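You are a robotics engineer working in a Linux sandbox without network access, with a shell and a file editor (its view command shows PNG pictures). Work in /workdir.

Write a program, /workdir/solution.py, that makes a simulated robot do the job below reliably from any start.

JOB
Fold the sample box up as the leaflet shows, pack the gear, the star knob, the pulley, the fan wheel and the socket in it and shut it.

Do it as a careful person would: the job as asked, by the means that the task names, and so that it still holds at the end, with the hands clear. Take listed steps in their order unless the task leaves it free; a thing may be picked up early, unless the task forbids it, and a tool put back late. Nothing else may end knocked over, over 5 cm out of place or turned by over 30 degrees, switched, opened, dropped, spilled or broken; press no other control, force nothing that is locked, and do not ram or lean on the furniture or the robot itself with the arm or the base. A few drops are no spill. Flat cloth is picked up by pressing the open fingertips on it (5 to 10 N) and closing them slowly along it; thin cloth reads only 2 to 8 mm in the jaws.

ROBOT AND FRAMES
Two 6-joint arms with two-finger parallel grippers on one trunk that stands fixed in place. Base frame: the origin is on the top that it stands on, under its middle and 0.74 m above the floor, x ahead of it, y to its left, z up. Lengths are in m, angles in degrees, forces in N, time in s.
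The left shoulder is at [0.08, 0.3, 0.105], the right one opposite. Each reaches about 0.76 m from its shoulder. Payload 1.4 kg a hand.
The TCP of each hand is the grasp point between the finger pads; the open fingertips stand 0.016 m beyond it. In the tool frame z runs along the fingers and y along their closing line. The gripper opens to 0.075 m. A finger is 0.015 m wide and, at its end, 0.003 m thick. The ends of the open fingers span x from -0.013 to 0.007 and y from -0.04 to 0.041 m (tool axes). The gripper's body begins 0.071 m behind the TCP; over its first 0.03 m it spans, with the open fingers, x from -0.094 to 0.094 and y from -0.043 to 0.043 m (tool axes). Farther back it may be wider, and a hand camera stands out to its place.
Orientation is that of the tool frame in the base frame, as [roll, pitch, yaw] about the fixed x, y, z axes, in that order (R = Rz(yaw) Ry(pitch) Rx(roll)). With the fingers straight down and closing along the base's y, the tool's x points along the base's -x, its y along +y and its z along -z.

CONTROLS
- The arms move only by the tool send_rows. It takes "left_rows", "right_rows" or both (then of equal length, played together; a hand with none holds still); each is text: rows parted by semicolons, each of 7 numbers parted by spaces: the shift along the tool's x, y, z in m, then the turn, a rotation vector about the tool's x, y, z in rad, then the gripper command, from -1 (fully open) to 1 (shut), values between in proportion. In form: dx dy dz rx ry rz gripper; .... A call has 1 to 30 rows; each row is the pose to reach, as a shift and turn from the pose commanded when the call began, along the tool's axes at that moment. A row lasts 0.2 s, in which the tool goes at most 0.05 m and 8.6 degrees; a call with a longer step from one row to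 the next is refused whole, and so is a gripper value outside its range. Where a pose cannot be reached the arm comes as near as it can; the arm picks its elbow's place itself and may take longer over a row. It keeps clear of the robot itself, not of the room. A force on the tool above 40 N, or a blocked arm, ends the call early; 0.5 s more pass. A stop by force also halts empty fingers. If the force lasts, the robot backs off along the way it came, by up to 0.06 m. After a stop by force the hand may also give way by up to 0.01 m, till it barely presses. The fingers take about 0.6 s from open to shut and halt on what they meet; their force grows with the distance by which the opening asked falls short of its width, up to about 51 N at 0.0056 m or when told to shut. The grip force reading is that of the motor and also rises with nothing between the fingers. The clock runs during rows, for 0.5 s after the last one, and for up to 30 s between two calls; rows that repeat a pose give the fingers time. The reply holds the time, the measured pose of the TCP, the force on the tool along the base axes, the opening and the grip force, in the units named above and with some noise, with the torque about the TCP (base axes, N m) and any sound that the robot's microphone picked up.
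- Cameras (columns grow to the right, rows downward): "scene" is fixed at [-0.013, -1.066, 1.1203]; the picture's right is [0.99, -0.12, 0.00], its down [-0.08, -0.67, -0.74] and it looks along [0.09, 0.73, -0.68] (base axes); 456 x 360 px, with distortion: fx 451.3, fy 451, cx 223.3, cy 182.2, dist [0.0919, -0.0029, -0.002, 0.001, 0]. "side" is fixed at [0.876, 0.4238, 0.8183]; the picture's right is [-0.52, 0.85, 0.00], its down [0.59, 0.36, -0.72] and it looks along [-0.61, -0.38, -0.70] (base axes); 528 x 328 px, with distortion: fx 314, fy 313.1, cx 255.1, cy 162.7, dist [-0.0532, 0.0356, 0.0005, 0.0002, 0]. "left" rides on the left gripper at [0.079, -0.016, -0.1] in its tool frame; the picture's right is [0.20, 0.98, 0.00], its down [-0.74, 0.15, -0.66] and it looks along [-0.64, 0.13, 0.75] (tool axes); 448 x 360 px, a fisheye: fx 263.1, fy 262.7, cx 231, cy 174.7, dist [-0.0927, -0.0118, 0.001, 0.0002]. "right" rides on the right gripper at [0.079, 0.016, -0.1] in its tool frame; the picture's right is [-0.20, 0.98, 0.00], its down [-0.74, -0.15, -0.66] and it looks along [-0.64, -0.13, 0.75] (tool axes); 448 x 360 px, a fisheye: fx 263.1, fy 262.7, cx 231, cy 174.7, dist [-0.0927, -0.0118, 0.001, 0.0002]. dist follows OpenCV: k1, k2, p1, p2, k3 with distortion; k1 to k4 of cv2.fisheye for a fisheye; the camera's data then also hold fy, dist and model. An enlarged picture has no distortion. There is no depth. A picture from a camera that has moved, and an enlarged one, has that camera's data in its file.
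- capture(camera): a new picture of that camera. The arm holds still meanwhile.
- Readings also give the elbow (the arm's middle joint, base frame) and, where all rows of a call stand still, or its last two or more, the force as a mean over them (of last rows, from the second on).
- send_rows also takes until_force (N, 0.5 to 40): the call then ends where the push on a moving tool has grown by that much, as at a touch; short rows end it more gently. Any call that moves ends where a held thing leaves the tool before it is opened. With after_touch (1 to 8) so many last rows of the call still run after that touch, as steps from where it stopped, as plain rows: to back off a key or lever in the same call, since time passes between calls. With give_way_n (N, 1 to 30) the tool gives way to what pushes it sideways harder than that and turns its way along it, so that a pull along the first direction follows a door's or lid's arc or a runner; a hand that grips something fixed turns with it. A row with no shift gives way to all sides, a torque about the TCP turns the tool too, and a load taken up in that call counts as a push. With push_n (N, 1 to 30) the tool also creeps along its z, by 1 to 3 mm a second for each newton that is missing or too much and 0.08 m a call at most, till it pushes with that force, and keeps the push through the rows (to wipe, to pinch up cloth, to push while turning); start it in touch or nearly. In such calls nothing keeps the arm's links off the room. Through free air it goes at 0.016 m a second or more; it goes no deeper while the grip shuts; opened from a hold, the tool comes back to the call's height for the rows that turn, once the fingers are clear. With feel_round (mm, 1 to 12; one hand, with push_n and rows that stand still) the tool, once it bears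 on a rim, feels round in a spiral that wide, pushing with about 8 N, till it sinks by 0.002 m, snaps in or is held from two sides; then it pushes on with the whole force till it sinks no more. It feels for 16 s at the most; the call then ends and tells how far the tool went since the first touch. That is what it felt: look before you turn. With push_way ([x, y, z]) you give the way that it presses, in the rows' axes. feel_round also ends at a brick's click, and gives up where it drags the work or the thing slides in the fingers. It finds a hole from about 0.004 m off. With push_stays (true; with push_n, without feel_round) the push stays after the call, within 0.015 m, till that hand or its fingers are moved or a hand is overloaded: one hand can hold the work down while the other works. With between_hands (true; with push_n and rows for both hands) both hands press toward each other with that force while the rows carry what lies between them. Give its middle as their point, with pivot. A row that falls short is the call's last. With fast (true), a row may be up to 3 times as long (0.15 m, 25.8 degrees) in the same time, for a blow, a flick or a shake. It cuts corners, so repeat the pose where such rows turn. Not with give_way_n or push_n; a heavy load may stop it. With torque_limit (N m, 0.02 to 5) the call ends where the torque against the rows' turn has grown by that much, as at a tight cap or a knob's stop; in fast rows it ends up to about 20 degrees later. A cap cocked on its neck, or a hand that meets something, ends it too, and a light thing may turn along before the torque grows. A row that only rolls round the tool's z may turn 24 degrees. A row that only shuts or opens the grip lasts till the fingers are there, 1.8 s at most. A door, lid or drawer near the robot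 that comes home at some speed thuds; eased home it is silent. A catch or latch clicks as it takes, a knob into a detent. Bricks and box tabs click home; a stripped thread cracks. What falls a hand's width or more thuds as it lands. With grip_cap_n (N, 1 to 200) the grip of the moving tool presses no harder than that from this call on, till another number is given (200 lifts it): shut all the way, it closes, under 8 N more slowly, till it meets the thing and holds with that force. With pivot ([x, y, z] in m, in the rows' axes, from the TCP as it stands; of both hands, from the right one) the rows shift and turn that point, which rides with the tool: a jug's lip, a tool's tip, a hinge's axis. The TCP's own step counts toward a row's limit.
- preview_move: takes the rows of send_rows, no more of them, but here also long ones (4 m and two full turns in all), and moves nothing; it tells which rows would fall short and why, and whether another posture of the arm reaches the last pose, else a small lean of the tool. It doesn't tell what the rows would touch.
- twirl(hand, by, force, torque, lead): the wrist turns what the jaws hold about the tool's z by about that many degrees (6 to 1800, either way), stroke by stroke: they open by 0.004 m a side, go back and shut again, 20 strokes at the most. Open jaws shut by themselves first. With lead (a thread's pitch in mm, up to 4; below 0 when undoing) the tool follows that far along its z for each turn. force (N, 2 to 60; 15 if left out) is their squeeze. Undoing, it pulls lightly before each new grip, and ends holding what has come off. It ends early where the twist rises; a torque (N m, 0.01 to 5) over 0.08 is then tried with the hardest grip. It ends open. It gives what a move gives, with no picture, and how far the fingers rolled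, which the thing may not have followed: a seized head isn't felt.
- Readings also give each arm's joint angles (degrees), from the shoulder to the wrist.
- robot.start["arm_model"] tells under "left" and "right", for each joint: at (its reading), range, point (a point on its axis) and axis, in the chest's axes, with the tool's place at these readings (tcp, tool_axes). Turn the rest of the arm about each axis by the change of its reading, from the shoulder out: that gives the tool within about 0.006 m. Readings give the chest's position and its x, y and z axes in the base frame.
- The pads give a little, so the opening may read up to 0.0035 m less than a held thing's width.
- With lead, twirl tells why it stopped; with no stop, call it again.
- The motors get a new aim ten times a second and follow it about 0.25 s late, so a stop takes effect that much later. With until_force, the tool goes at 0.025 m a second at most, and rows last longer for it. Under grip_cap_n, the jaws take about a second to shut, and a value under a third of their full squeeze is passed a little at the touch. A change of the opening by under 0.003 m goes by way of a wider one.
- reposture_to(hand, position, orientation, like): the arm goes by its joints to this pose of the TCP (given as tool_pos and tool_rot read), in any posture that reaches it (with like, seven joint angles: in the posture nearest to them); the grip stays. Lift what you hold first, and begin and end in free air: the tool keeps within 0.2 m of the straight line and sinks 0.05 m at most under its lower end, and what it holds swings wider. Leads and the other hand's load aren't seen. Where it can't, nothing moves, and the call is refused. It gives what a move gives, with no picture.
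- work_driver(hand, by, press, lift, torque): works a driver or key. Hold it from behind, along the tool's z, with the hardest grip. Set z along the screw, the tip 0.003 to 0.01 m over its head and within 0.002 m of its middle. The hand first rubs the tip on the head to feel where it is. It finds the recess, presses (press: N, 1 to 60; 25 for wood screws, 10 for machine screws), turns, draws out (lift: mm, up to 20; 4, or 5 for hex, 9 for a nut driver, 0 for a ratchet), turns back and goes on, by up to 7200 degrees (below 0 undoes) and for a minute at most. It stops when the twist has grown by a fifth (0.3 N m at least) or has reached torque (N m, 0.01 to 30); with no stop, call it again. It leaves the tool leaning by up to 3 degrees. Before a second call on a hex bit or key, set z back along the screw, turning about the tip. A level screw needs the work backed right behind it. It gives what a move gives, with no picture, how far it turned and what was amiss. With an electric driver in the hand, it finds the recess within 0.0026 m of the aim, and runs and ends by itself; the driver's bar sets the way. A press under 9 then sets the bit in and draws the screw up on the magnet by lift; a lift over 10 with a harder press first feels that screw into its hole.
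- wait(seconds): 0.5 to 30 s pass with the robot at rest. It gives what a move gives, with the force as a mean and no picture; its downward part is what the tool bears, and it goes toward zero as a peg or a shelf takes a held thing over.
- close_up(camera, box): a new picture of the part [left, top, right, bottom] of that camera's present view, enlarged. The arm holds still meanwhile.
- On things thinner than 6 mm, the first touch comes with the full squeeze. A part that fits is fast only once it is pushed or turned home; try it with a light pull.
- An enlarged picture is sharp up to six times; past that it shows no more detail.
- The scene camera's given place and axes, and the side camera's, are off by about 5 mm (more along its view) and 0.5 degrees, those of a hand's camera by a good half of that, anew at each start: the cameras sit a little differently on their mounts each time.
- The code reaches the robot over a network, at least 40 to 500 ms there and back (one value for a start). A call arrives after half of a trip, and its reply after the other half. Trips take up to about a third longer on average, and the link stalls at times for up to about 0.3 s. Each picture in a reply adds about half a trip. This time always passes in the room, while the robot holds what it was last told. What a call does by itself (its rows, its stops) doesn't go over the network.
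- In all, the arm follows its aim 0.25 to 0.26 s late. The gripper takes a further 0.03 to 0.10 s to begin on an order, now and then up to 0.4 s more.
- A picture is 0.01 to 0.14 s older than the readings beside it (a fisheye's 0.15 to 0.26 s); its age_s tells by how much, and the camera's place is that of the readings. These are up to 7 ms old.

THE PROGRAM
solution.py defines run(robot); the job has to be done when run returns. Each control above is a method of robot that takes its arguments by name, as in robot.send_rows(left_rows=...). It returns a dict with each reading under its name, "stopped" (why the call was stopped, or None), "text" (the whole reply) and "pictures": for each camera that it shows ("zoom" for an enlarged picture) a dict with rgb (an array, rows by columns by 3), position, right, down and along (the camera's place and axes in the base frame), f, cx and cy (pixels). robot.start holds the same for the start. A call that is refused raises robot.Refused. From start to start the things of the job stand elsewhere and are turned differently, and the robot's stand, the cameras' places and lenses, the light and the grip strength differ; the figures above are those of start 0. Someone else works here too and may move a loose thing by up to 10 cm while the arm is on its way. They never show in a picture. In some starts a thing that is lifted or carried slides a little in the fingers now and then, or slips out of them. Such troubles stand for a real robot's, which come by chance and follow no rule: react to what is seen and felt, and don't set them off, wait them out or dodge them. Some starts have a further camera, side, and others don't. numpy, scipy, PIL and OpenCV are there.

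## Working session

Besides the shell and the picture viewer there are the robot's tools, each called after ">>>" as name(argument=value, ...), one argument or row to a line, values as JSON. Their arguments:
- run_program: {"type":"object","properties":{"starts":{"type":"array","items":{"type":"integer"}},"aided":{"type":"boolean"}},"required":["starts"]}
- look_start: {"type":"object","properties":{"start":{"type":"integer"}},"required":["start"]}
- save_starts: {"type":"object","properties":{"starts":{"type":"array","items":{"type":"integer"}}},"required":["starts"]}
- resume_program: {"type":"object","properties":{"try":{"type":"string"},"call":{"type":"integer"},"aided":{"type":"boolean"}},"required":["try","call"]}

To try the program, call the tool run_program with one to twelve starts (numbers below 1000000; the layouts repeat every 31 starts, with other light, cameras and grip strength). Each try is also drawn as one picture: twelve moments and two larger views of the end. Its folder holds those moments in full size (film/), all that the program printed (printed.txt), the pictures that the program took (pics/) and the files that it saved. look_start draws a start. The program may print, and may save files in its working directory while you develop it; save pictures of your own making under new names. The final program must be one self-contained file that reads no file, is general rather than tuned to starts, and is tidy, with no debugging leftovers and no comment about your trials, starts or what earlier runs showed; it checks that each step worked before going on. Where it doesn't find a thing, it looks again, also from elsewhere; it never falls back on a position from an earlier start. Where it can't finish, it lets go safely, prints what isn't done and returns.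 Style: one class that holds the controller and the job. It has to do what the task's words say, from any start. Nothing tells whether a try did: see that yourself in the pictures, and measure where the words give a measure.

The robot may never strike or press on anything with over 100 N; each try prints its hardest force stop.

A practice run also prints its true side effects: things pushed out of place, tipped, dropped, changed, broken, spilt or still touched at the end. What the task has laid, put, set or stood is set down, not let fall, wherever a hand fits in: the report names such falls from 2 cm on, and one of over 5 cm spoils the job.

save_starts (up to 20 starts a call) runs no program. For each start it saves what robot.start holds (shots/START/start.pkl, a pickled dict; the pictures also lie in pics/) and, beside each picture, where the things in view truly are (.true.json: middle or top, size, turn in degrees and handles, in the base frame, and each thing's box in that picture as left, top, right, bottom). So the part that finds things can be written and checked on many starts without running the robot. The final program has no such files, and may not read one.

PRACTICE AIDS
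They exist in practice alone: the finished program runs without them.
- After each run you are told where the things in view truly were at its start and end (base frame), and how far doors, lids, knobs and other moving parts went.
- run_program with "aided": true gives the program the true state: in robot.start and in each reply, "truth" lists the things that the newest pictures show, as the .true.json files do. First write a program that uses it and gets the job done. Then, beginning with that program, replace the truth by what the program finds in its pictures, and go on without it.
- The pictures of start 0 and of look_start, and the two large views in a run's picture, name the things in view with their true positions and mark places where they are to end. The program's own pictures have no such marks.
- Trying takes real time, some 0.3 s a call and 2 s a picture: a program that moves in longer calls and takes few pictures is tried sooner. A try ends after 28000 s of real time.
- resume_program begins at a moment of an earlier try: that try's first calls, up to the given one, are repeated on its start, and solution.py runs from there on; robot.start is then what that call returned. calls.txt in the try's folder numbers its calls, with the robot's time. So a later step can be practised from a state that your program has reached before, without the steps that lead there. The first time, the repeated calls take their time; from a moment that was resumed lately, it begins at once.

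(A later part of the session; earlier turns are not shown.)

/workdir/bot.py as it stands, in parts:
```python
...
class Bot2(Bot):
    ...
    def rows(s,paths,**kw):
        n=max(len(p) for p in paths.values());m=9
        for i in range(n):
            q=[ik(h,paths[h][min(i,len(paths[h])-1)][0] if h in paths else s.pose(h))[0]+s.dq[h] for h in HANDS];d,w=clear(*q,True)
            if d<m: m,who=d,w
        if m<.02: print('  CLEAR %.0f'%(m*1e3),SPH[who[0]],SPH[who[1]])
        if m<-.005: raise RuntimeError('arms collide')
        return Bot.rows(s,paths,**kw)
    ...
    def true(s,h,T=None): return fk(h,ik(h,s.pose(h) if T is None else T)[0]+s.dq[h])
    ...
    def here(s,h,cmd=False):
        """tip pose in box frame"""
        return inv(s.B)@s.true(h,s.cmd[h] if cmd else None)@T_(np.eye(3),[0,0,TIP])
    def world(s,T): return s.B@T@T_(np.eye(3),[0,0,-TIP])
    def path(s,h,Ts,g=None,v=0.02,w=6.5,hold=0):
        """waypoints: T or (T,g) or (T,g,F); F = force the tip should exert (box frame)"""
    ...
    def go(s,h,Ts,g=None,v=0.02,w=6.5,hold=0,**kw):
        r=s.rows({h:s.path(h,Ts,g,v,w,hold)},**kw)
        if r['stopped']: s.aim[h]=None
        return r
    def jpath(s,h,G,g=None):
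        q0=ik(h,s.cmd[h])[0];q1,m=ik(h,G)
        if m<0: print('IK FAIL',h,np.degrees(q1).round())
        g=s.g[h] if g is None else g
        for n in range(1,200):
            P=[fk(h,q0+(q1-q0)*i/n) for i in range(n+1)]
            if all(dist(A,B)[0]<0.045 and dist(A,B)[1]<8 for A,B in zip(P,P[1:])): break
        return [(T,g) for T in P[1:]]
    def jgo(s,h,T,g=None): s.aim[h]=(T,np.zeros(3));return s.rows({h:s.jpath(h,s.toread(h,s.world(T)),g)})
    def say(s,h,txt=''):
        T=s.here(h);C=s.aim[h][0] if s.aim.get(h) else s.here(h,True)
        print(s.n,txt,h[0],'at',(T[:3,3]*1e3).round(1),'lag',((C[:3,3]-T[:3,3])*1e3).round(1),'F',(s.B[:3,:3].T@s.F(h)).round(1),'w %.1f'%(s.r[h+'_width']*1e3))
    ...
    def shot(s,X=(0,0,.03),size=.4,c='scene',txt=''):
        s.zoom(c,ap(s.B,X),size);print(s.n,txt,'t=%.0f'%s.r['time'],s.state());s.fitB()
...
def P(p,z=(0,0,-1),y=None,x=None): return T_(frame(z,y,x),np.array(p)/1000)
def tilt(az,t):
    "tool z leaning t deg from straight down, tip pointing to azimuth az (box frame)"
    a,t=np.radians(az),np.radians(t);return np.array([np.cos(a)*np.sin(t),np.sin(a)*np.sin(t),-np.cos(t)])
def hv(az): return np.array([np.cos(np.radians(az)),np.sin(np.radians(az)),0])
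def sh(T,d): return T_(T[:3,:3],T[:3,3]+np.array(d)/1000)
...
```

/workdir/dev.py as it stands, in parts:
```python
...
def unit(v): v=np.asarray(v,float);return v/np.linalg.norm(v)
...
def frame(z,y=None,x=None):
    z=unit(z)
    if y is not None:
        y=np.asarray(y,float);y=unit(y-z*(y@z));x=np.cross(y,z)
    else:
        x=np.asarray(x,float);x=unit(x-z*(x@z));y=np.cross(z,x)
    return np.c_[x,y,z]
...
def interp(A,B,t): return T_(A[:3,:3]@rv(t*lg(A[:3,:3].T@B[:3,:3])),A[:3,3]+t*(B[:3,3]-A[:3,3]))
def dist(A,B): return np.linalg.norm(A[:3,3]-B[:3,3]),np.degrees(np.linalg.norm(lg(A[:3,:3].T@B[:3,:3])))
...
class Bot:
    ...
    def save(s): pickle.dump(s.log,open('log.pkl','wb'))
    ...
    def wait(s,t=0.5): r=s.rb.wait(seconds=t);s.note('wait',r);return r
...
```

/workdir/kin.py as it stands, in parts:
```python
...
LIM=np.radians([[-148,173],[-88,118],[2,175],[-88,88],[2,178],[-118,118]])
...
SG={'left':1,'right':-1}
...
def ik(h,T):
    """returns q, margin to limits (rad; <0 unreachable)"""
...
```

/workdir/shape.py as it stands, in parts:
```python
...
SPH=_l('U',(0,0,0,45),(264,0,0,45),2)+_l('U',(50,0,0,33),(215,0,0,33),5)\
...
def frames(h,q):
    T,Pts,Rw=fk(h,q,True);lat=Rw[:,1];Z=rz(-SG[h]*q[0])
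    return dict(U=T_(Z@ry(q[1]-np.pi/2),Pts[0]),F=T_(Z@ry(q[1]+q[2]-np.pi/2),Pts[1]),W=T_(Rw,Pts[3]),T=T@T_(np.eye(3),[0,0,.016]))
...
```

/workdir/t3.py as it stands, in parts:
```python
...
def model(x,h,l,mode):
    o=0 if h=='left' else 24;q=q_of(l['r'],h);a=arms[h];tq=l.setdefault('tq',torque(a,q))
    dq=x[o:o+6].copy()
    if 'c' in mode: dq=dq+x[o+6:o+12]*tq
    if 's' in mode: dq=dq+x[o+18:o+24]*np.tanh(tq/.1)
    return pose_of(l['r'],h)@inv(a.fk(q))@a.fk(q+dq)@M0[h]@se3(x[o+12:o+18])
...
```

View /workdir/v/a.png

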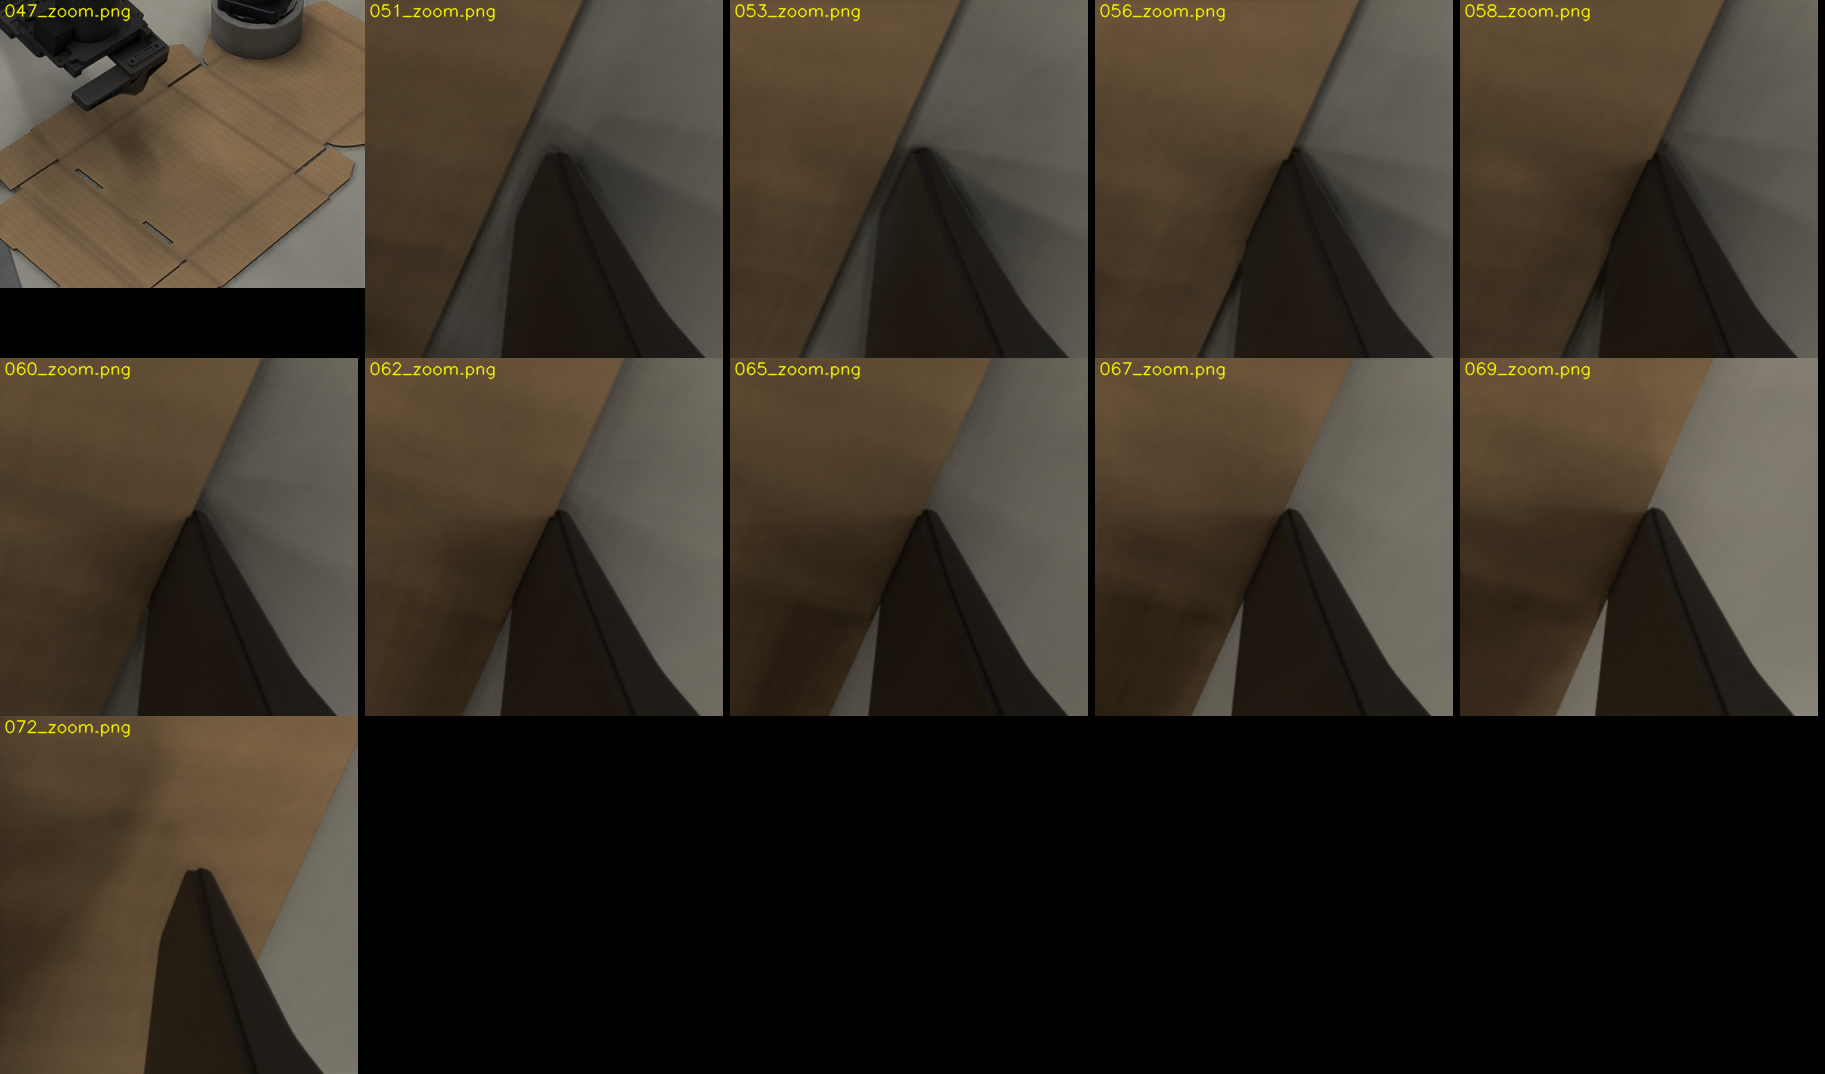

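```bash
cd /workdir
cat > model.py <<'E'
from shape import *
Z=np.array([0,0,1.])
def _m(poly): return poly+[(-x,y) for x,y in poly[::-1]]
PAN={'base':(None,None,None,_m([(86.5,-76.5),(86.5,76.5)])),
 'fw':('base',(0,-76.5),(0,-1),_m([(86.5,-121.7),(86.5,-76.5)])),
 'wt':('fw',(0,-121.7),(0,-1),_m([(83.5,-128.4),(83.5,-121.7)])),
 'iw':('wt',(0,-128.4),(0,-1),_m([(81.5,-170.5),(83.5,-128.4)])),
 'bw':('base',(0,76.5),(0,1),_m([(86.5,76.5),(86.5,121.6)])),
 'l':('bw',(0,121.6),(0,1),_m([(82,121.6),(82,264.5)])),
 'lf':('l',(0,264.5),(0,1),_m([(78,264.5),(65,300.5)]))}
for k,s in(('l',-1),('r',1)):
    f=lambda P:[(s*x,y) for x,y in P][::s]
    PAN[k+'s']=('base',(s*86.5,0),(s,0),f([(86.5,-73.2),(132,-73.2),(132,73.2),(86.5,73.2)]))
    PAN[k+'fe']=(k+'s',(s*110,-73.2),(0,-1),f([(89.5,-73.2),(90,-131),(120,-131),(130.5,-112.5),(130.5,-73.2)]))
    PAN[k+'be']=(k+'s',(s*110,73.2),(0,1),f([(130.5,73.2),(130,106.5),(119.5,124.7),(89.5,124.7),(89.5,73.2)]))
    PAN[k+'lw']=('l',(s*82,204),(s,0),f([(82,127),(92,129.5),(101,137),(110,149.5),(118.5,166.5),(118.5,242),(82,256.5)]))
def panel_T(ang):
    T={'base':np.eye(4)}
    for k,(par,p,u,_) in PAN.items():
        if par:
            R=cv2.Rodrigues(np.cross([*u,0],Z)*np.radians(ang.get(k,0)))[0];p=np.array([*p,1.5])/1e3;T[k]=T[par]@T_(R,p-R@p)
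    return T
def _pts(poly,step=7):
    poly=np.array(poly,float);E=np.concatenate([np.linspace(a,b,int(np.linalg.norm(b-a)/step)+2)[:-1] for a,b in zip(poly,np.roll(poly,-1,0))])
    G=np.mgrid[poly[:,0].min():poly[:,0].max():12,poly[:,1].min():poly[:,1].max():12].reshape(2,-1).T
    G=[g for g in G if cv2.pointPolygonTest(poly.astype(np.float32),tuple(g),True)>4]
    Q=np.r_[E,np.reshape(G,(-1,2))];return np.c_[Q,np.full(len(Q),1.5)]/1e3
PTS={k:_pts(v[3]) for k,v in PAN.items()}
def box_pts(ang,skip=(),zmin=.005):
    T=panel_T(ang);Q=np.concatenate([ap(T[k],PTS[k]) for k in PAN if k not in skip]);return Q[Q[:,2]>zmin]
def hand_gap(T,w,Q):
    """least distance (m) from points to fingers and palm; T tip pose"""
    if not len(Q): return 1.
    x,y,z=(ap(inv(T),Q)*1e3).T;g=-z;y=np.abs(y)-w*500
    t=np.interp(g,[0,28,50,72],[2.5,6.5,17,27]);back=np.interp(g,[0,50,68],[7,55,97])
    f=np.max([-g,g-75,x-7,(-x-back)*.74,y-t,-y if w>.004 else -y-9],0)
    b=np.max([70-g,g-112,x-9,-x-100,y-max(30,47-w*500)],0)
    return min(f.min(),b.min())/1e3
SL=np.array(['UFWT'.index(s[0]) for s in SPH]);SP=np.array([[*s[1:4],1e3] for s in SPH])/1e3;SR=np.array([s[4] for s in SPH])/1e3
def balls(h,q):
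    f=frames(h,q);return np.einsum('nij,nj->ni',np.array([f[k][:3] for k in 'UFWT'])[SL],SP)
def post_gap(C): return (np.hypot(C[:,0],C[:,1])-SR-np.where(C[:,2]-SR<.12,.05,.025)).min()
E
cat > job.py <<'E'
from bot import *
from model import *
from scipy.spatial.distance import cdist
import itertools,time
L,R='left','right'
KC={'s':.24,'lw':.21,'lf':.25,'fw':.28,'fe':.068,'be':.068,'bw':.28}
def other(h): return L if h==R else R
def v3(p,z=0): return np.array([p[0],p[1],z],float)
class Job(Bot2):
    def __init__(b,robot,prev=None,n=None):
        b.ang={};Bot2.__init__(b,robot,prev,n);b.t0=time.time()
        if prev: b.look('resume')
    def note(s,kind,r,**k):
        Bot2.note(s,kind,r,**k)
        if r.get('truth') and kind in('zoom','cap'):
            for t in r['truth']:
                if 'now' in t: s.ang[''.join(w[0] for w in t['name'][11:].split())]=t['now']
        s.log[-1]['state']['ang']=dict(s.ang)
    def W(b,h): return b.r[h+'_width']*1e3
    def look(b,t='',X=(0,0,.02),size=.4): b.shot(X,size,txt=t)
    def rate(b,h,Ts,w=0,Q=()):
        """score (1 = comfortable, <0 impossible), spheres"""
        sc=[];Cs=[]
        for T in Ts:
            T=T[0] if isinstance(T,tuple) else T
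            q,m=ik(h,b.world(T));m=min(m,(q-b.dq[h]-LIM[:,0]).min(),(LIM[:,1]-q+b.dq[h]).min())
            if m<.03: return -1+m,None
            C=balls(h,q);Cs.append(C)
            sc+=[(m-.03)/.15,(post_gap(C)-.005)/.025,(C[SL>0,2]-SR[SL>0]).min()/.02]
            if len(Q): sc+=[(hand_gap(T,w,Q)-.0015)/.008,((cdist(C,ap(b.B,Q)).min(1)-SR).min())/.015]
        return min(1,min(sc)),np.array(Cs)
    def choose(b,work,hold=None,txt=''):
        """work, hold: lists of (cost, hand, poses, width, points, tag)"""
        def rated(c):
            o=[]
            for cost,h,Ts,w,Q,tag in c:
                s,C=b.rate(h,Ts,w,Q)
                if s>0: o.append((s,cost,h,C,tag))
            return sorted(o,key=lambda a:a[1]-a[0])
        Wk=rated(work);Hd=rated(hold) if hold else [(1,0,h,balls(h,ik(h,b.true(h))[0])[None],None) for h in HANDS];best=(-9,)
        for s,c,h,C,tag in Wk[:40]:
            for s2,c2,h2,C2,tag2 in Hd:
                if h2==h or min(s,s2)-c-c2<=best[0]: continue
                d=min((cdist(a,e)-SR[:,None]-SR).min() for a in C for e in C2);v=min(s,s2,(d-.008)/.025)
                if v>0 and v-c-c2>best[0]: best=(v-c-c2,h,tag,tag2,s,s2,d)
        print('  choose',txt,len(Wk),len(Hd),[np.round(x,2) if isinstance(x,float) else x for x in best])
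        return best[1:4]
    def park(b,h,g=1):
        G=T_(frame([.35,0,-1],x=[-1,0,0]),[.36,.36*SG[h],.16]);T=b.here(h)
        for dz in(.12,.1,.08,.06,.04):
            U=T_(T[:3,:3],[*T[:2,3],max(dz,T[2,3])])
            if ik(h,b.world(U))[1]>.06: b.go(h,U,v=.04);break
        b.rows({h:b.jpath(h,G,g)});b.aim[h]=None
    def prise(b,k,at=0,hands=HANDS,top=28,cap=12):
        par,hp,u,poly=PAN[k];u=v3(u);t=np.cross(u,Z);far=max(np.array(PAN['iw' if k=='fw' else k][3])@u[:2]-hp@u[:2])
        A=v3(hp,3)+t*at+(far-70)*u
        def G(a,w,sg):
            a=np.radians(a);return P(A+(u*np.cos(a)+Z*np.sin(a))*w/2,u*np.sin(a)-Z*np.cos(a),x=sg*t)
        Q=box_pts(b.ang,skip=[k,k[0]+'fe',k[0]+'be'] if k[1]=='s' else [k])
        h,(sg,top),_=b.choose([((top-tp)/20,h,[G(-3,75,sg),G(tp,60,sg),sh(G(0,75,sg),(0,0,50))],.075,Q,(sg,tp)) for h in hands for sg in(1,-1) for tp in(top,top-6)],txt='prise '+k)
        g=lambda a,w:G(a,w,sg);F=(0,0,-20);F2=(0,0,-28);g0=sh(g(-3.5,75),(0,0,1))
        b.jgo(h,sh(g0,(0,0,70)),-1);b.go(h,sh(g0,(0,0,7)),hold=1)
        b.go(h,[g0,(g0,None,F)],v=.005,hold=1)
        b.go(h,(sh(g(-3,70),(0,0,1)),1,F),hold=4,g=1,grip_cap_n=cap);w=b.W(h)
        b.go(h,(g(15,w-3),1,F),w=4);w1=b.W(h);a=15
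        b.go(h,[(g(15,75),-1,F),(g(-2,75),-1,F)],hold=1)
        b.go(h,(g(-1,70),1,F),hold=4,g=1);w2=b.W(h)
        b.go(h,[(g(14,w2-4),1,F2),(g(top,w2-9),1,F2)],w=4);print('  widths',w,w1,w2,b.W(h));b.look('held')
        b.go(h,(g(top,75),-1,F),hold=1);b.go(h,[g(top,75),sh(g(top/2,75),(0,0,30)),sh(g(0,75),(0,0,70))],grip_cap_n=200);b.look('free')
        return h
    def holds(b,spots,Q,hands=HANDS,w=0):
        o=[]
        for i,p in enumerate(spots):
            for h in hands:
                d=ap(inv(b.B),[.06,.3*SG[h],0])-v3(p)/1e3;az=np.degrees(np.arctan2(d[1],d[0]))
                for la,ln in[(0,0)]+[(a,l) for l in(15,28) for a in(180,135,225,90,270)]:
                    for yw in(0,50,-50,95,-95):
                        T=P(v3(p,3),tilt(az+la,ln),x=hv(az+yw));o.append((i*.03+ln/150+abs(yw)/2000,h,[T,sh(T,(0,0,50))],w,Q,(tuple(p),round(az+la),ln,round(az+yw))))
        return o
    def press(b,h,tag,f=20,g=1,up=70):
        T=P(v3(tag[0],3),tilt(tag[1],tag[2]),x=hv(tag[3]))
        b.jgo(h,sh(T,(0,0,up)),g);b.go(h,sh(T,(0,0,5)),hold=1);b.go(h,[T,(T,None,(0,0,-f))],hold=1)
    def unpress(b,h,up=70): T=b.aim[h][0];b.go(h,[T,sh(T,(0,0,up))])
    def push(b,k,top,spots,hold=15,at=0,hands=HANDS):
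        par,hp,u,poly=PAN[k];u=v3(u);t=np.cross(u,Z);far=max(np.array(poly)@u[:2]-hp@u[:2]);hp=v3(hp,1.5)+at*t
        a0=b.ang[k];ov=min(10,far*np.sin(np.radians(a0))-4);kc=KC[k[1:] if k[1:] in KC else k]
        def G(a,sg,lean,gap=0,f=1):
            d=lambda a:u*np.cos(np.radians(a))+Z*np.sin(np.radians(a));n=lambda a:d(a-90);c=max(a,99-lean)
            p=hp+far*d(a)+1.5*n(a)-ov*d(c)+(2+gap)*n(c);T=kc*np.radians(.4*max(a,90)+7)/(far-ov)*1e3
            ln=np.radians(lean);return (P(p,-u*np.sin(ln)-Z*np.cos(ln),x=sg*t),None,-f*T*n(max(a,90)))
        Q=box_pts(b.ang,skip=[k,k[0]+'fe',k[0]+'be'] if k[1]=='s' else [k]);Q2=np.r_[box_pts({**b.ang,k:90}),box_pts({**b.ang,k:top})]
        h,(sg,lean),tag=b.choose([(abs(ln-10)/100,h,[G(a0,sg,ln,10),G(80,sg,ln),G(top,sg,ln)],0,Q,(sg,ln)) for h in hands for sg in(1,-1) for ln in(10,20,2)],b.holds(spots,Q2),'push '+k)
        b.park(h);b.press(other(h),tag);b.look('hold');g=lambda a,gap=0,f=1:G(a,sg,lean,gap,f)
        b.jgo(h,sh(g(a0,10)[0],(0,0,60)),1);b.go(h,[g(a0,10,0),g(a0,0,0)],v=.01,hold=1)
        b.go(h,[g(a) for a in np.linspace(a0,top,20)],hold=1);b.say(h);b.look('over')
        for i in range(2):
            e=top-b.ang[k]
            if abs(e)>3: top2=(top2 if i else top)+e;b.go(h,g(top2),hold=1);b.look('corr')
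            else: break
        b.wait(hold);b.go(h,[g(a,3,0) for a in np.linspace(top,65,6)]+[sh(g(65,8,0)[0],(0,0,45))]);b.look('free')
        return h
    def ear(b,k,top,h,yaw,hold=10,r=40,zt=20,lean=(0,0)):
        s=-1 if k[0]=='l' else 1;e=-1 if k[1]=='f' else 1
        def g(a,gap=0,f=1):
            T=panel_T({**b.ang,k:a})[k];n=-T[:3,2];p=ap(T,np.array([s*(85+zt),e*(73.2+r),-4.5-gap])/1e3)*1e3
            p[2]=np.clip(p[2],14,26)
            return (P(p,tilt(*lean),x=hv(yaw)),None,-n*f*.068*np.radians(.4*a+7)/r*1e3)
        b.jgo(h,sh(g(0,14)[0],(0,0,60)),1);b.go(h,[g(0,14,0)]+[g(a) for a in np.linspace(0,top,20)],hold=1);b.say(h);b.look('over')
        b.wait(hold);b.go(h,[g(a,3,0) for a in np.linspace(top,75,6)]+[sh(g(75,5,0)[0],(0,0,55))]);b.look('free')
E
cat > solution.py <<'E'
import sys;sys.path.insert(0,'/workdir')
from job import *
def run(robot):
    b=Job(robot,'007_start1',23)
    try:
        h=b.prise('ls');h=b.prise('rs',hands=[h])
        b.push('ls',141,[(60,0),(60,40),(60,-40)],hands=[R])
        b.unpress(L)
        b.push('rs',141,[(-55,0),(-55,40),(-55,-40)],hands=[L])
        print(time.time()-b.t0)
    finally: b.save()
E
```

```text
(no output)
```

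>>> resume_program(
  try="007_start1",
  call=23,
  aided=true,
)

```text
start 1: the program ran to its end; ended at 172 s after 56 calls; force stops 0; side effects: sample box is still touched; picture: runs/027_start1/film.png
truly, at the start (base frame, m): sample box middle [0.224, 0.011, 0.002], turned 70.0 degrees; gear middle [0.411, 0.369, 0.017], turned -142.0 degrees; sample box inside top [0.223, 0.011, 0.003], turned 70.0 degrees; star knob middle [0.348, 0.32, 0.017], turned -142.0 degrees; pulley middle [0.459, 0.308, 0.017], turned -142.0 degrees; fan wheel middle [0.396, 0.258, 0.017], turned -142.0 degrees; socket middle [0.507, 0.246, 0.017], turned -142.0 degrees; sample board middle [0.424, 0.288, 0.004], turned -142.0 degrees; sample box left front ear middle [0.283, -0.126, 0.002], turned to -0.0 degrees (shut 90.0, open 0.0); sample box right front ear middle [0.357, 0.079, 0.002], turned to -0.0 degrees (shut 90.0, open 0.0); sample box right side middle [0.261, 0.114, 0.002], turned to 0.0 degrees (shut 90.0, open 0.0); sample box inner wall middle [0.366, -0.04, 0.002], turned to 0.0 degrees (shut 90.0, open 0.0); sample box wall top middle [0.342, -0.032, 0.002], turned to -0.0 degrees (shut 90.0, open 0.0); sample box right back ear middle [0.169, 0.147, 0.002], turned to 0.0 degrees (shut 90.0, open 0.0); sample box front wall middle [0.318, -0.023, 0.002], turned to -0.0 degrees (shut 90.0, open 0.0); sample box left side middle [0.187, -0.092, 0.002], turned to 0.0 degrees (shut 90.0, open 0.0)
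truly, at the end (base frame, m): sample box middle [0.223, 0.011, 0.002], turned 70.0 degrees; gear middle [0.411, 0.369, 0.017], turned -142.0 degrees; sample box inside top [0.222, 0.011, 0.003], turned 70.0 degrees; star knob middle [0.348, 0.32, 0.017], turned -142.0 degrees; pulley middle [0.459, 0.308, 0.017], turned -142.0 degrees; fan wheel middle [0.396, 0.258, 0.017], turned -142.0 degrees; socket middle [0.507, 0.246, 0.017], turned -142.0 degrees; sample box left side middle [0.193, -0.073, 0.024], turned to 84.0 degrees (shut 90.0, open 0.0); sample box right side middle [0.253, 0.094, 0.024], turned to 84.0 degrees (shut 90.0, open 0.0); sample box left back ear middle [0.1, -0.04, 0.024], turned to -1.1 degrees (shut 90.0, open 0.0); sample box left front ear middle [0.289, -0.108, 0.024], turned to -1.1 degrees (shut 90.0, open 0.0); sample box back wall middle [0.13, 0.044, 0.002], turned to 0.1 degrees (shut 90.0, open 0.0); sample box front wall middle [0.317, -0.023, 0.002], turned to 0.1 degrees (shut 90.0, open 0.0); sample box right back ear middle [0.161, 0.128, 0.024], turned to -1.2 degrees (shut 90.0, open 0.0); sample box right front ear middle [0.349, 0.06, 0.024], turned to -1.1 degrees (shut 90.0, open 0.0); sample box wall top middle [0.341, -0.032, 0.002], turned to -0.0 degrees (shut 90.0, open 0.0)
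truly, parts that move: sample box left front ear turns from 90 (shut) to 0 (open) degrees: -0 at the start, -13.8 to -0 on the way, -1.1 at the end; sample box right front ear turns from 90 (shut) to 0 (open) degrees: -0 at the start, -13.5 to -0 on the way, -1.1 at the end; sample box right side turns from 90 (shut) to 0 (open) degrees: 0 at the start, 0 to 140.9 on the way, 84 at the end; sample box inner wall turns from 90 (shut) to 0 (open) degrees: 0 at the start, 0 to 0 on the way, -0 at the end; sample box wall top turns from 90 (shut) to 0 (open) degrees: -0 at the start, -0 to -0 on the way, -0 at the end; sample box right back ear turns from 90 (shut) to 0 (open) degrees: 0 at the start, -13.5 to 0.1 on the way, -1.2 at the end; sample box front wall turns from 90 (shut) to 0 (open) degrees: -0 at the start, -0 to 0.1 on the way, 0.1 at the end; sample box left side turns from 90 (shut) to 0 (open) degrees: 0 at the start, 0 to 141 on the way, 84 at the end
24 resume t=40 box [-1.  2.  2.] y70 t0 
  choose prise ls 6 2 [np.float64(1.0), 'left', (1, 28), None, 1, 1, np.float64(0.09)]
  widths 61.699999999999996 58.7 60.1 54.1
33 held t=58 box [-2. -0.  2.] y70 t0 ls=49
36 free t=63 box [2. 0. 2.] y70 t0 ls=22
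  choose prise rs 2 2 [np.float64(1.0), 'left', (-1, 28), None, 1, 1, np.float64(0.18)]
  widths 69.3 67.2 69.0 59.8
45 held t=80 box [ 2. -0.  2.] y71 t0 ls=22 rs=57
48 free t=85 box [-3.  1.  2.] y70 t0 ls=21 rs=26
  choose push ls 6 313 [np.float64(0.94), 'right', (-1, 10), ((60, -40), 61, 0, 61), 1, 1, np.float64(0.04)]
54 hold t=94 box [0. 0. 2.] y70 t0 ls=21 rs=26
57  r at [-62.    1.7  26.5] lag [ 0.8 -1.7  0.1] F [-3.5  0.3  5.9] w 0.1
58 over t=107 box [0. 0. 2.] y70 t0 lbe=-3 lfe=-3 ls=136 rs=26
60 corr t=108 box [-0.  0.  2.] y70 t0 lbe=-11 lfe=-11 ls=140 rs=26
63 free t=128 box [-0.  0.  2.] y70 t0 lbe=-1 lfe=-1 ls=84 rs=26
  choose push rs 3 199 [np.float64(0.85), 'left', (-1, 20), ((-55, 0), 171, 0, 266), 1, 1, np.float64(0.03)]
70 hold t=140 box [-0.  0.  2.] y70 t0 lbe=-1 lfe=-1 ls=84 rs=26
73  l at [61.9  0.3 25.9] lag [-0.8 -0.3  0.7] F [ 4.5 -0.5  5.8] w 0.0
74 over t=150 box [-0.  0.  1.] y70 t0 lbe=-1 lfe=-1 ls=84 rbe=-3 rfe=-3 rs=136
76 corr t=152 box [-0.  0.  1.] y70 t0 lbe=-1 lfe=-1 ls=84 rbe=-10 rfe=-10 rs=140
79 free t=171 box [-0.  0.  2.] y70 t0 lbe=-1 lfe=-1 ls=84 rbe=-1 rfe=-1 rs=84
229.41147780418396
```

```bash
cd /workdir
python3 - <<'E'
s=open('/workdir/job.py').read()
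s=s[:s.index("    def ear(")]+'''    def ear_pose(b,k,a,o,gap=0,f=1,r=40,lean=(0,0)):
        s=-1 if k[0]=='l' else 1;e=-1 if k[1]=='f' else 1
        T=panel_T({**b.ang,k:a})[k];n=-T[:3,2];p=ap(T,np.array([s*104,e*(73.2+r),-6-gap])/1e3)*1e3
        p[2]=22;az=np.degrees(np.arctan2(-n[1],-n[0]))+np.interp(a,[0,150],o)
        return (P(p,tilt(*lean),x=hv(az)),None,-n*f*.068*np.radians(.4*a+7)/r*1e3)
    def ear_cands(b,k,hands,top):
        Q=box_pts(b.ang,skip=[k]);o=[]
        for h in hands:
            for oo in itertools.product((-75,-35,0,35,75),repeat=2):
                for ln in((0,0),(90,15),(270,15),(0,15),(180,15)):
                    o.append((abs(oo[0])/1500+abs(oo[1])/1500+ln[1]/100,h,[b.ear_pose(k,a,oo,10*(a==0),lean=ln) for a in(0,50,100,top)],0,Q,(oo,ln)))
        return o
    def ear(b,k,h,tag,top=150,hold=10):
        g=lambda a,gap=0,f=1:b.ear_pose(k,a,tag[0],gap,f,lean=tag[1])
        b.jgo(h,sh(g(0,12)[0],(0,0,60)),1);b.go(h,[g(0,12,0)]+[g(a) for a in np.linspace(0,top,20)],hold=1);b.say(h);b.look('over')
        b.wait(hold);b.go(h,[g(a,3,0) for a in np.linspace(top,75,6)]+[sh(g(75,5,0)[0],(0,0,55))]);b.look('free')
    def drag(b,h,goal,at,yaw,f=8,up=70):
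        """goal: new box pose in the base frame"""
        T=P(v3(at,3),x=hv(yaw));b.jgo(h,sh(T,(0,0,up)),wg(.06));b.go(h,sh(T,(0,0,5)),hold=1);b.go(h,[T,(T,None,(0,0,-f))],hold=1);b.look()
        for i in range(2):
            T=b.aim[h][0];G=inv(b.B)@goal@T;d=G[:3,3]-T[:3,3];F=unit(d)*3*(np.linalg.norm(d)>.004)-f*Z
            b.go(h,[(T,None,F),(G,None,F),(G,None,-f*Z)],v=.012,w=4,hold=1);b.say(h);b.look('drag');print('  left',dist(b.B,goal))
            if dist(b.B,goal)[0]<.006: break
            b.aim[h]=(b.here(h),-f*Z)
        b.unpress(h,up);b.look()
'''
open('/workdir/job.py','w').write(s)
E
cat > solution.py <<'E'
import sys;sys.path.insert(0,'/workdir')
from job import *
def run(robot):
    b=Job(robot,'027_start1',79)
    try:
        b.unpress(R);b.park(R)
        b.drag(L,T_(Rz(55),[.29,-.02,0]),(0,30),90)
        Q=box_pts(b.ang)
        h,tag,ht=b.choose(b.ear_cands('lfe',[R],150),b.holds([(20,55)],Q,[L]),'lfe')
        b.press(L,ht,15);b.look()
        b.ear('lfe',R,tag)
        h,tag,_=b.choose(b.ear_cands('rfe',[R],150),None,'rfe')
        b.ear('rfe',R,tag)
        print(time.time()-b.t0)
    finally: b.save()
E
```

```text
(no output)
```

>>> resume_program(
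  try="027_start1",
  call=79,
  aided=true,
)

```text
start 1: the program crashed; ended at 224 s after 24 calls; force stops 0; side effects: sample box is still touched; picture: runs/028_start1/film.png
truly, at the start (base frame, m): sample box middle [0.224, 0.011, 0.002], turned 70.0 degrees; gear middle [0.411, 0.369, 0.017], turned -142.0 degrees; sample box inside top [0.223, 0.011, 0.003], turned 70.0 degrees; star knob middle [0.348, 0.32, 0.017], turned -142.0 degrees; pulley middle [0.459, 0.308, 0.017], turned -142.0 degrees; fan wheel middle [0.396, 0.258, 0.017], turned -142.0 degrees; socket middle [0.507, 0.246, 0.017], turned -142.0 degrees; sample board middle [0.424, 0.288, 0.004], turned -142.0 degrees; sample box left front ear middle [0.283, -0.126, 0.002], turned to -0.0 degrees (shut 90.0, open 0.0); sample box right front ear middle [0.357, 0.079, 0.002], turned to -0.0 degrees (shut 90.0, open 0.0); sample box right side middle [0.261, 0.114, 0.002], turned to 0.0 degrees (shut 90.0, open 0.0); sample box inner wall middle [0.366, -0.04, 0.002], turned to 0.0 degrees (shut 90.0, open 0.0); sample box wall top middle [0.342, -0.032, 0.002], turned to -0.0 degrees (shut 90.0, open 0.0); sample box right back ear middle [0.169, 0.147, 0.002], turned to 0.0 degrees (shut 90.0, open 0.0); sample box front wall middle [0.318, -0.023, 0.002], turned to -0.0 degrees (shut 90.0, open 0.0); sample box left side middle [0.187, -0.092, 0.002], turned to 0.0 degrees (shut 90.0, open 0.0)
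truly, at the end (base frame, m): sample box middle [0.281, -0.011, 0.001], turned 68.0 degrees; gear middle [0.411, 0.369, 0.017], turned -142.0 degrees; sample box inside top [0.279, -0.011, 0.003], turned 68.0 degrees; star knob middle [0.348, 0.32, 0.017], turned -142.0 degrees; pulley middle [0.459, 0.308, 0.017], turned -142.0 degrees; fan wheel middle [0.396, 0.258, 0.017], turned -142.0 degrees; socket middle [0.507, 0.246, 0.017], turned -142.0 degrees; sample box back wall middle [0.189, 0.026, 0.001], turned to 0.1 degrees (shut 90.0, open 0.0); sample box left front ear middle [0.323, -0.097, 0.03], turned to 93.7 degrees (shut 90.0, open 0.0); sample box right back ear middle [0.223, 0.109, 0.024], turned to -1.3 degrees (shut 90.0, open 0.0); sample box right side middle [0.314, 0.071, 0.024], turned to 83.8 degrees (shut 90.0, open 0.0); sample box front wall middle [0.373, -0.048, 0.002], turned to 0.0 degrees (shut 90.0, open 0.0); sample box wall top middle [0.397, -0.058, 0.002], turned to -0.0 degrees (shut 90.0, open 0.0); sample box left side middle [0.246, -0.096, 0.024], turned to 77.4 degrees (shut 90.0, open 0.0); sample box left back ear middle [0.155, -0.06, 0.023], turned to -1.1 degrees (shut 90.0, open 0.0); sample box inner wall middle [0.42, -0.068, 0.002], turned to -0.0 degrees (shut 90.0, open 0.0)
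truly, parts that move: sample box left front ear turns from 90 (shut) to 0 (open) degrees: -0 at the start, -14.6 to 156.9 on the way, 93.7 at the end; sample box right front ear turns from 90 (shut) to 0 (open) degrees: -0 at the start, -13.8 to -0 on the way, -1.3 at the end; sample box right side turns from 90 (shut) to 0 (open) degrees: 0 at the start, 0 to 141 on the way, 83.8 at the end; sample box inner wall turns from 90 (shut) to 0 (open) degrees: 0 at the start, 0 to 0 on the way, -0 at the end; sample box wall top turns from 90 (shut) to 0 (open) degrees: -0 at the start, -0 to -0 on the way, -0 at the end; sample box right back ear turns from 90 (shut) to 0 (open) degrees: 0 at the start, -13.7 to 0.1 on the way, -1.3 at the end; sample box front wall turns from 90 (shut) to 0 (open) degrees: -0 at the start, -0 to 0.1 on the way, 0 at the end; sample box left side turns from 90 (shut) to 0 (open) degrees: 0 at the start, 0 to 141.4 on the way, 77.4 at the end
80 resume t=171 box [-0.  0.  2.] y70 t0 lbe=-1 lfe=-1 ls=84 rbe=-1 rfe=-1 rs=84
87  t=183 box [-0.  0.  2.] y70 t0 lbe=-1 lfe=-1 ls=84 rbe=-1 rfe=-1 rs=84
88  l at [  1.4 -38.6   1.5] lag [-0.1 -5.5  1.5] F [1.  1.5 5.5] w 60.2
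89 drag t=187 box [  0. -51.   2.] y70 t0 lbe=-1 lfe=-1 ls=84 rbe=-1 rfe=-1 rs=84
  left (np.float64(0.023482759633399377), np.float64(14.757988821187318))
90  l at [ 1.3 -2.7  1.8] lag [-3.4 -8.4 -0.2] F [-1.2 -2.2  7.5] w 60.2
91 drag t=189 box [ -1. -10.   2.] y68 t0 lbe=-1 lfe=-1 ls=84 rbe=-1 rfe=-1 rs=84
  left (np.float64(0.013171180660821654), np.float64(12.995845953405299))
93  t=192 box [0. 0. 2.] y68 t0 lbe=-1 lfe=-1 ls=84 rbe=-1 rfe=-1 rs=84
  choose lfe 50 40 [np.float64(0.83), 'right', ((35, 0), (0, 0)), ((20, 55), 235, 15, -40), 1, 1, np.float64(0.04)]
97  t=200 box [0. 0. 1.] y68 t0 lbe=-1 ls=84 rbe=-1 rfe=-1 rs=84
99  r at [-66.9 -40.5  21.4] lag [ 5.  -1.8  0.6] F [ 2.6 -1.8  0.8] w 0.1
100 over t=209 box [ 0. -1.  1.] y68 t0 lbe=-1 lfe=157 ls=77 rbe=-1 rs=84
103 free t=224 box [ 0. -0.  1.] y68 t0 lbe=-1 lfe=94 ls=77 rbe=-1 rs=84
  choose rfe 12 2 [-9]
Traceback (most recent call last):
  File "solution.py", line 12, in run
    h,tag,_=b.choose(b.ear_cands('rfe',[R],150),None,'rfe')
    ^^^^^^^
ValueError: not enough values to unpack (expected 3, got 0)
```

```bash
cd /workdir; ls; wc -l *.py
```

```text
__pycache__
bot.py
cal1.pkl
dev.py
job.py
kin.py
model.py
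mont.py
pics
runs
shape.py
shots
solution.py
start0
t1.py
t2.py
t3.py
t4.py
t5.py
t6.py
truthgeo.py
v
vis.py
  117 bot.py
  134 dev.py
  126 job.py
   35 kin.py
   42 model.py
   17 mont.py
   35 shape.py
   15 solution.py
   11 t1.py
   13 t2.py
   39 t3.py
   13 t4.py
   17 t5.py
   16 t6.py
   17 truthgeo.py
   60 vis.py
  707 total
```

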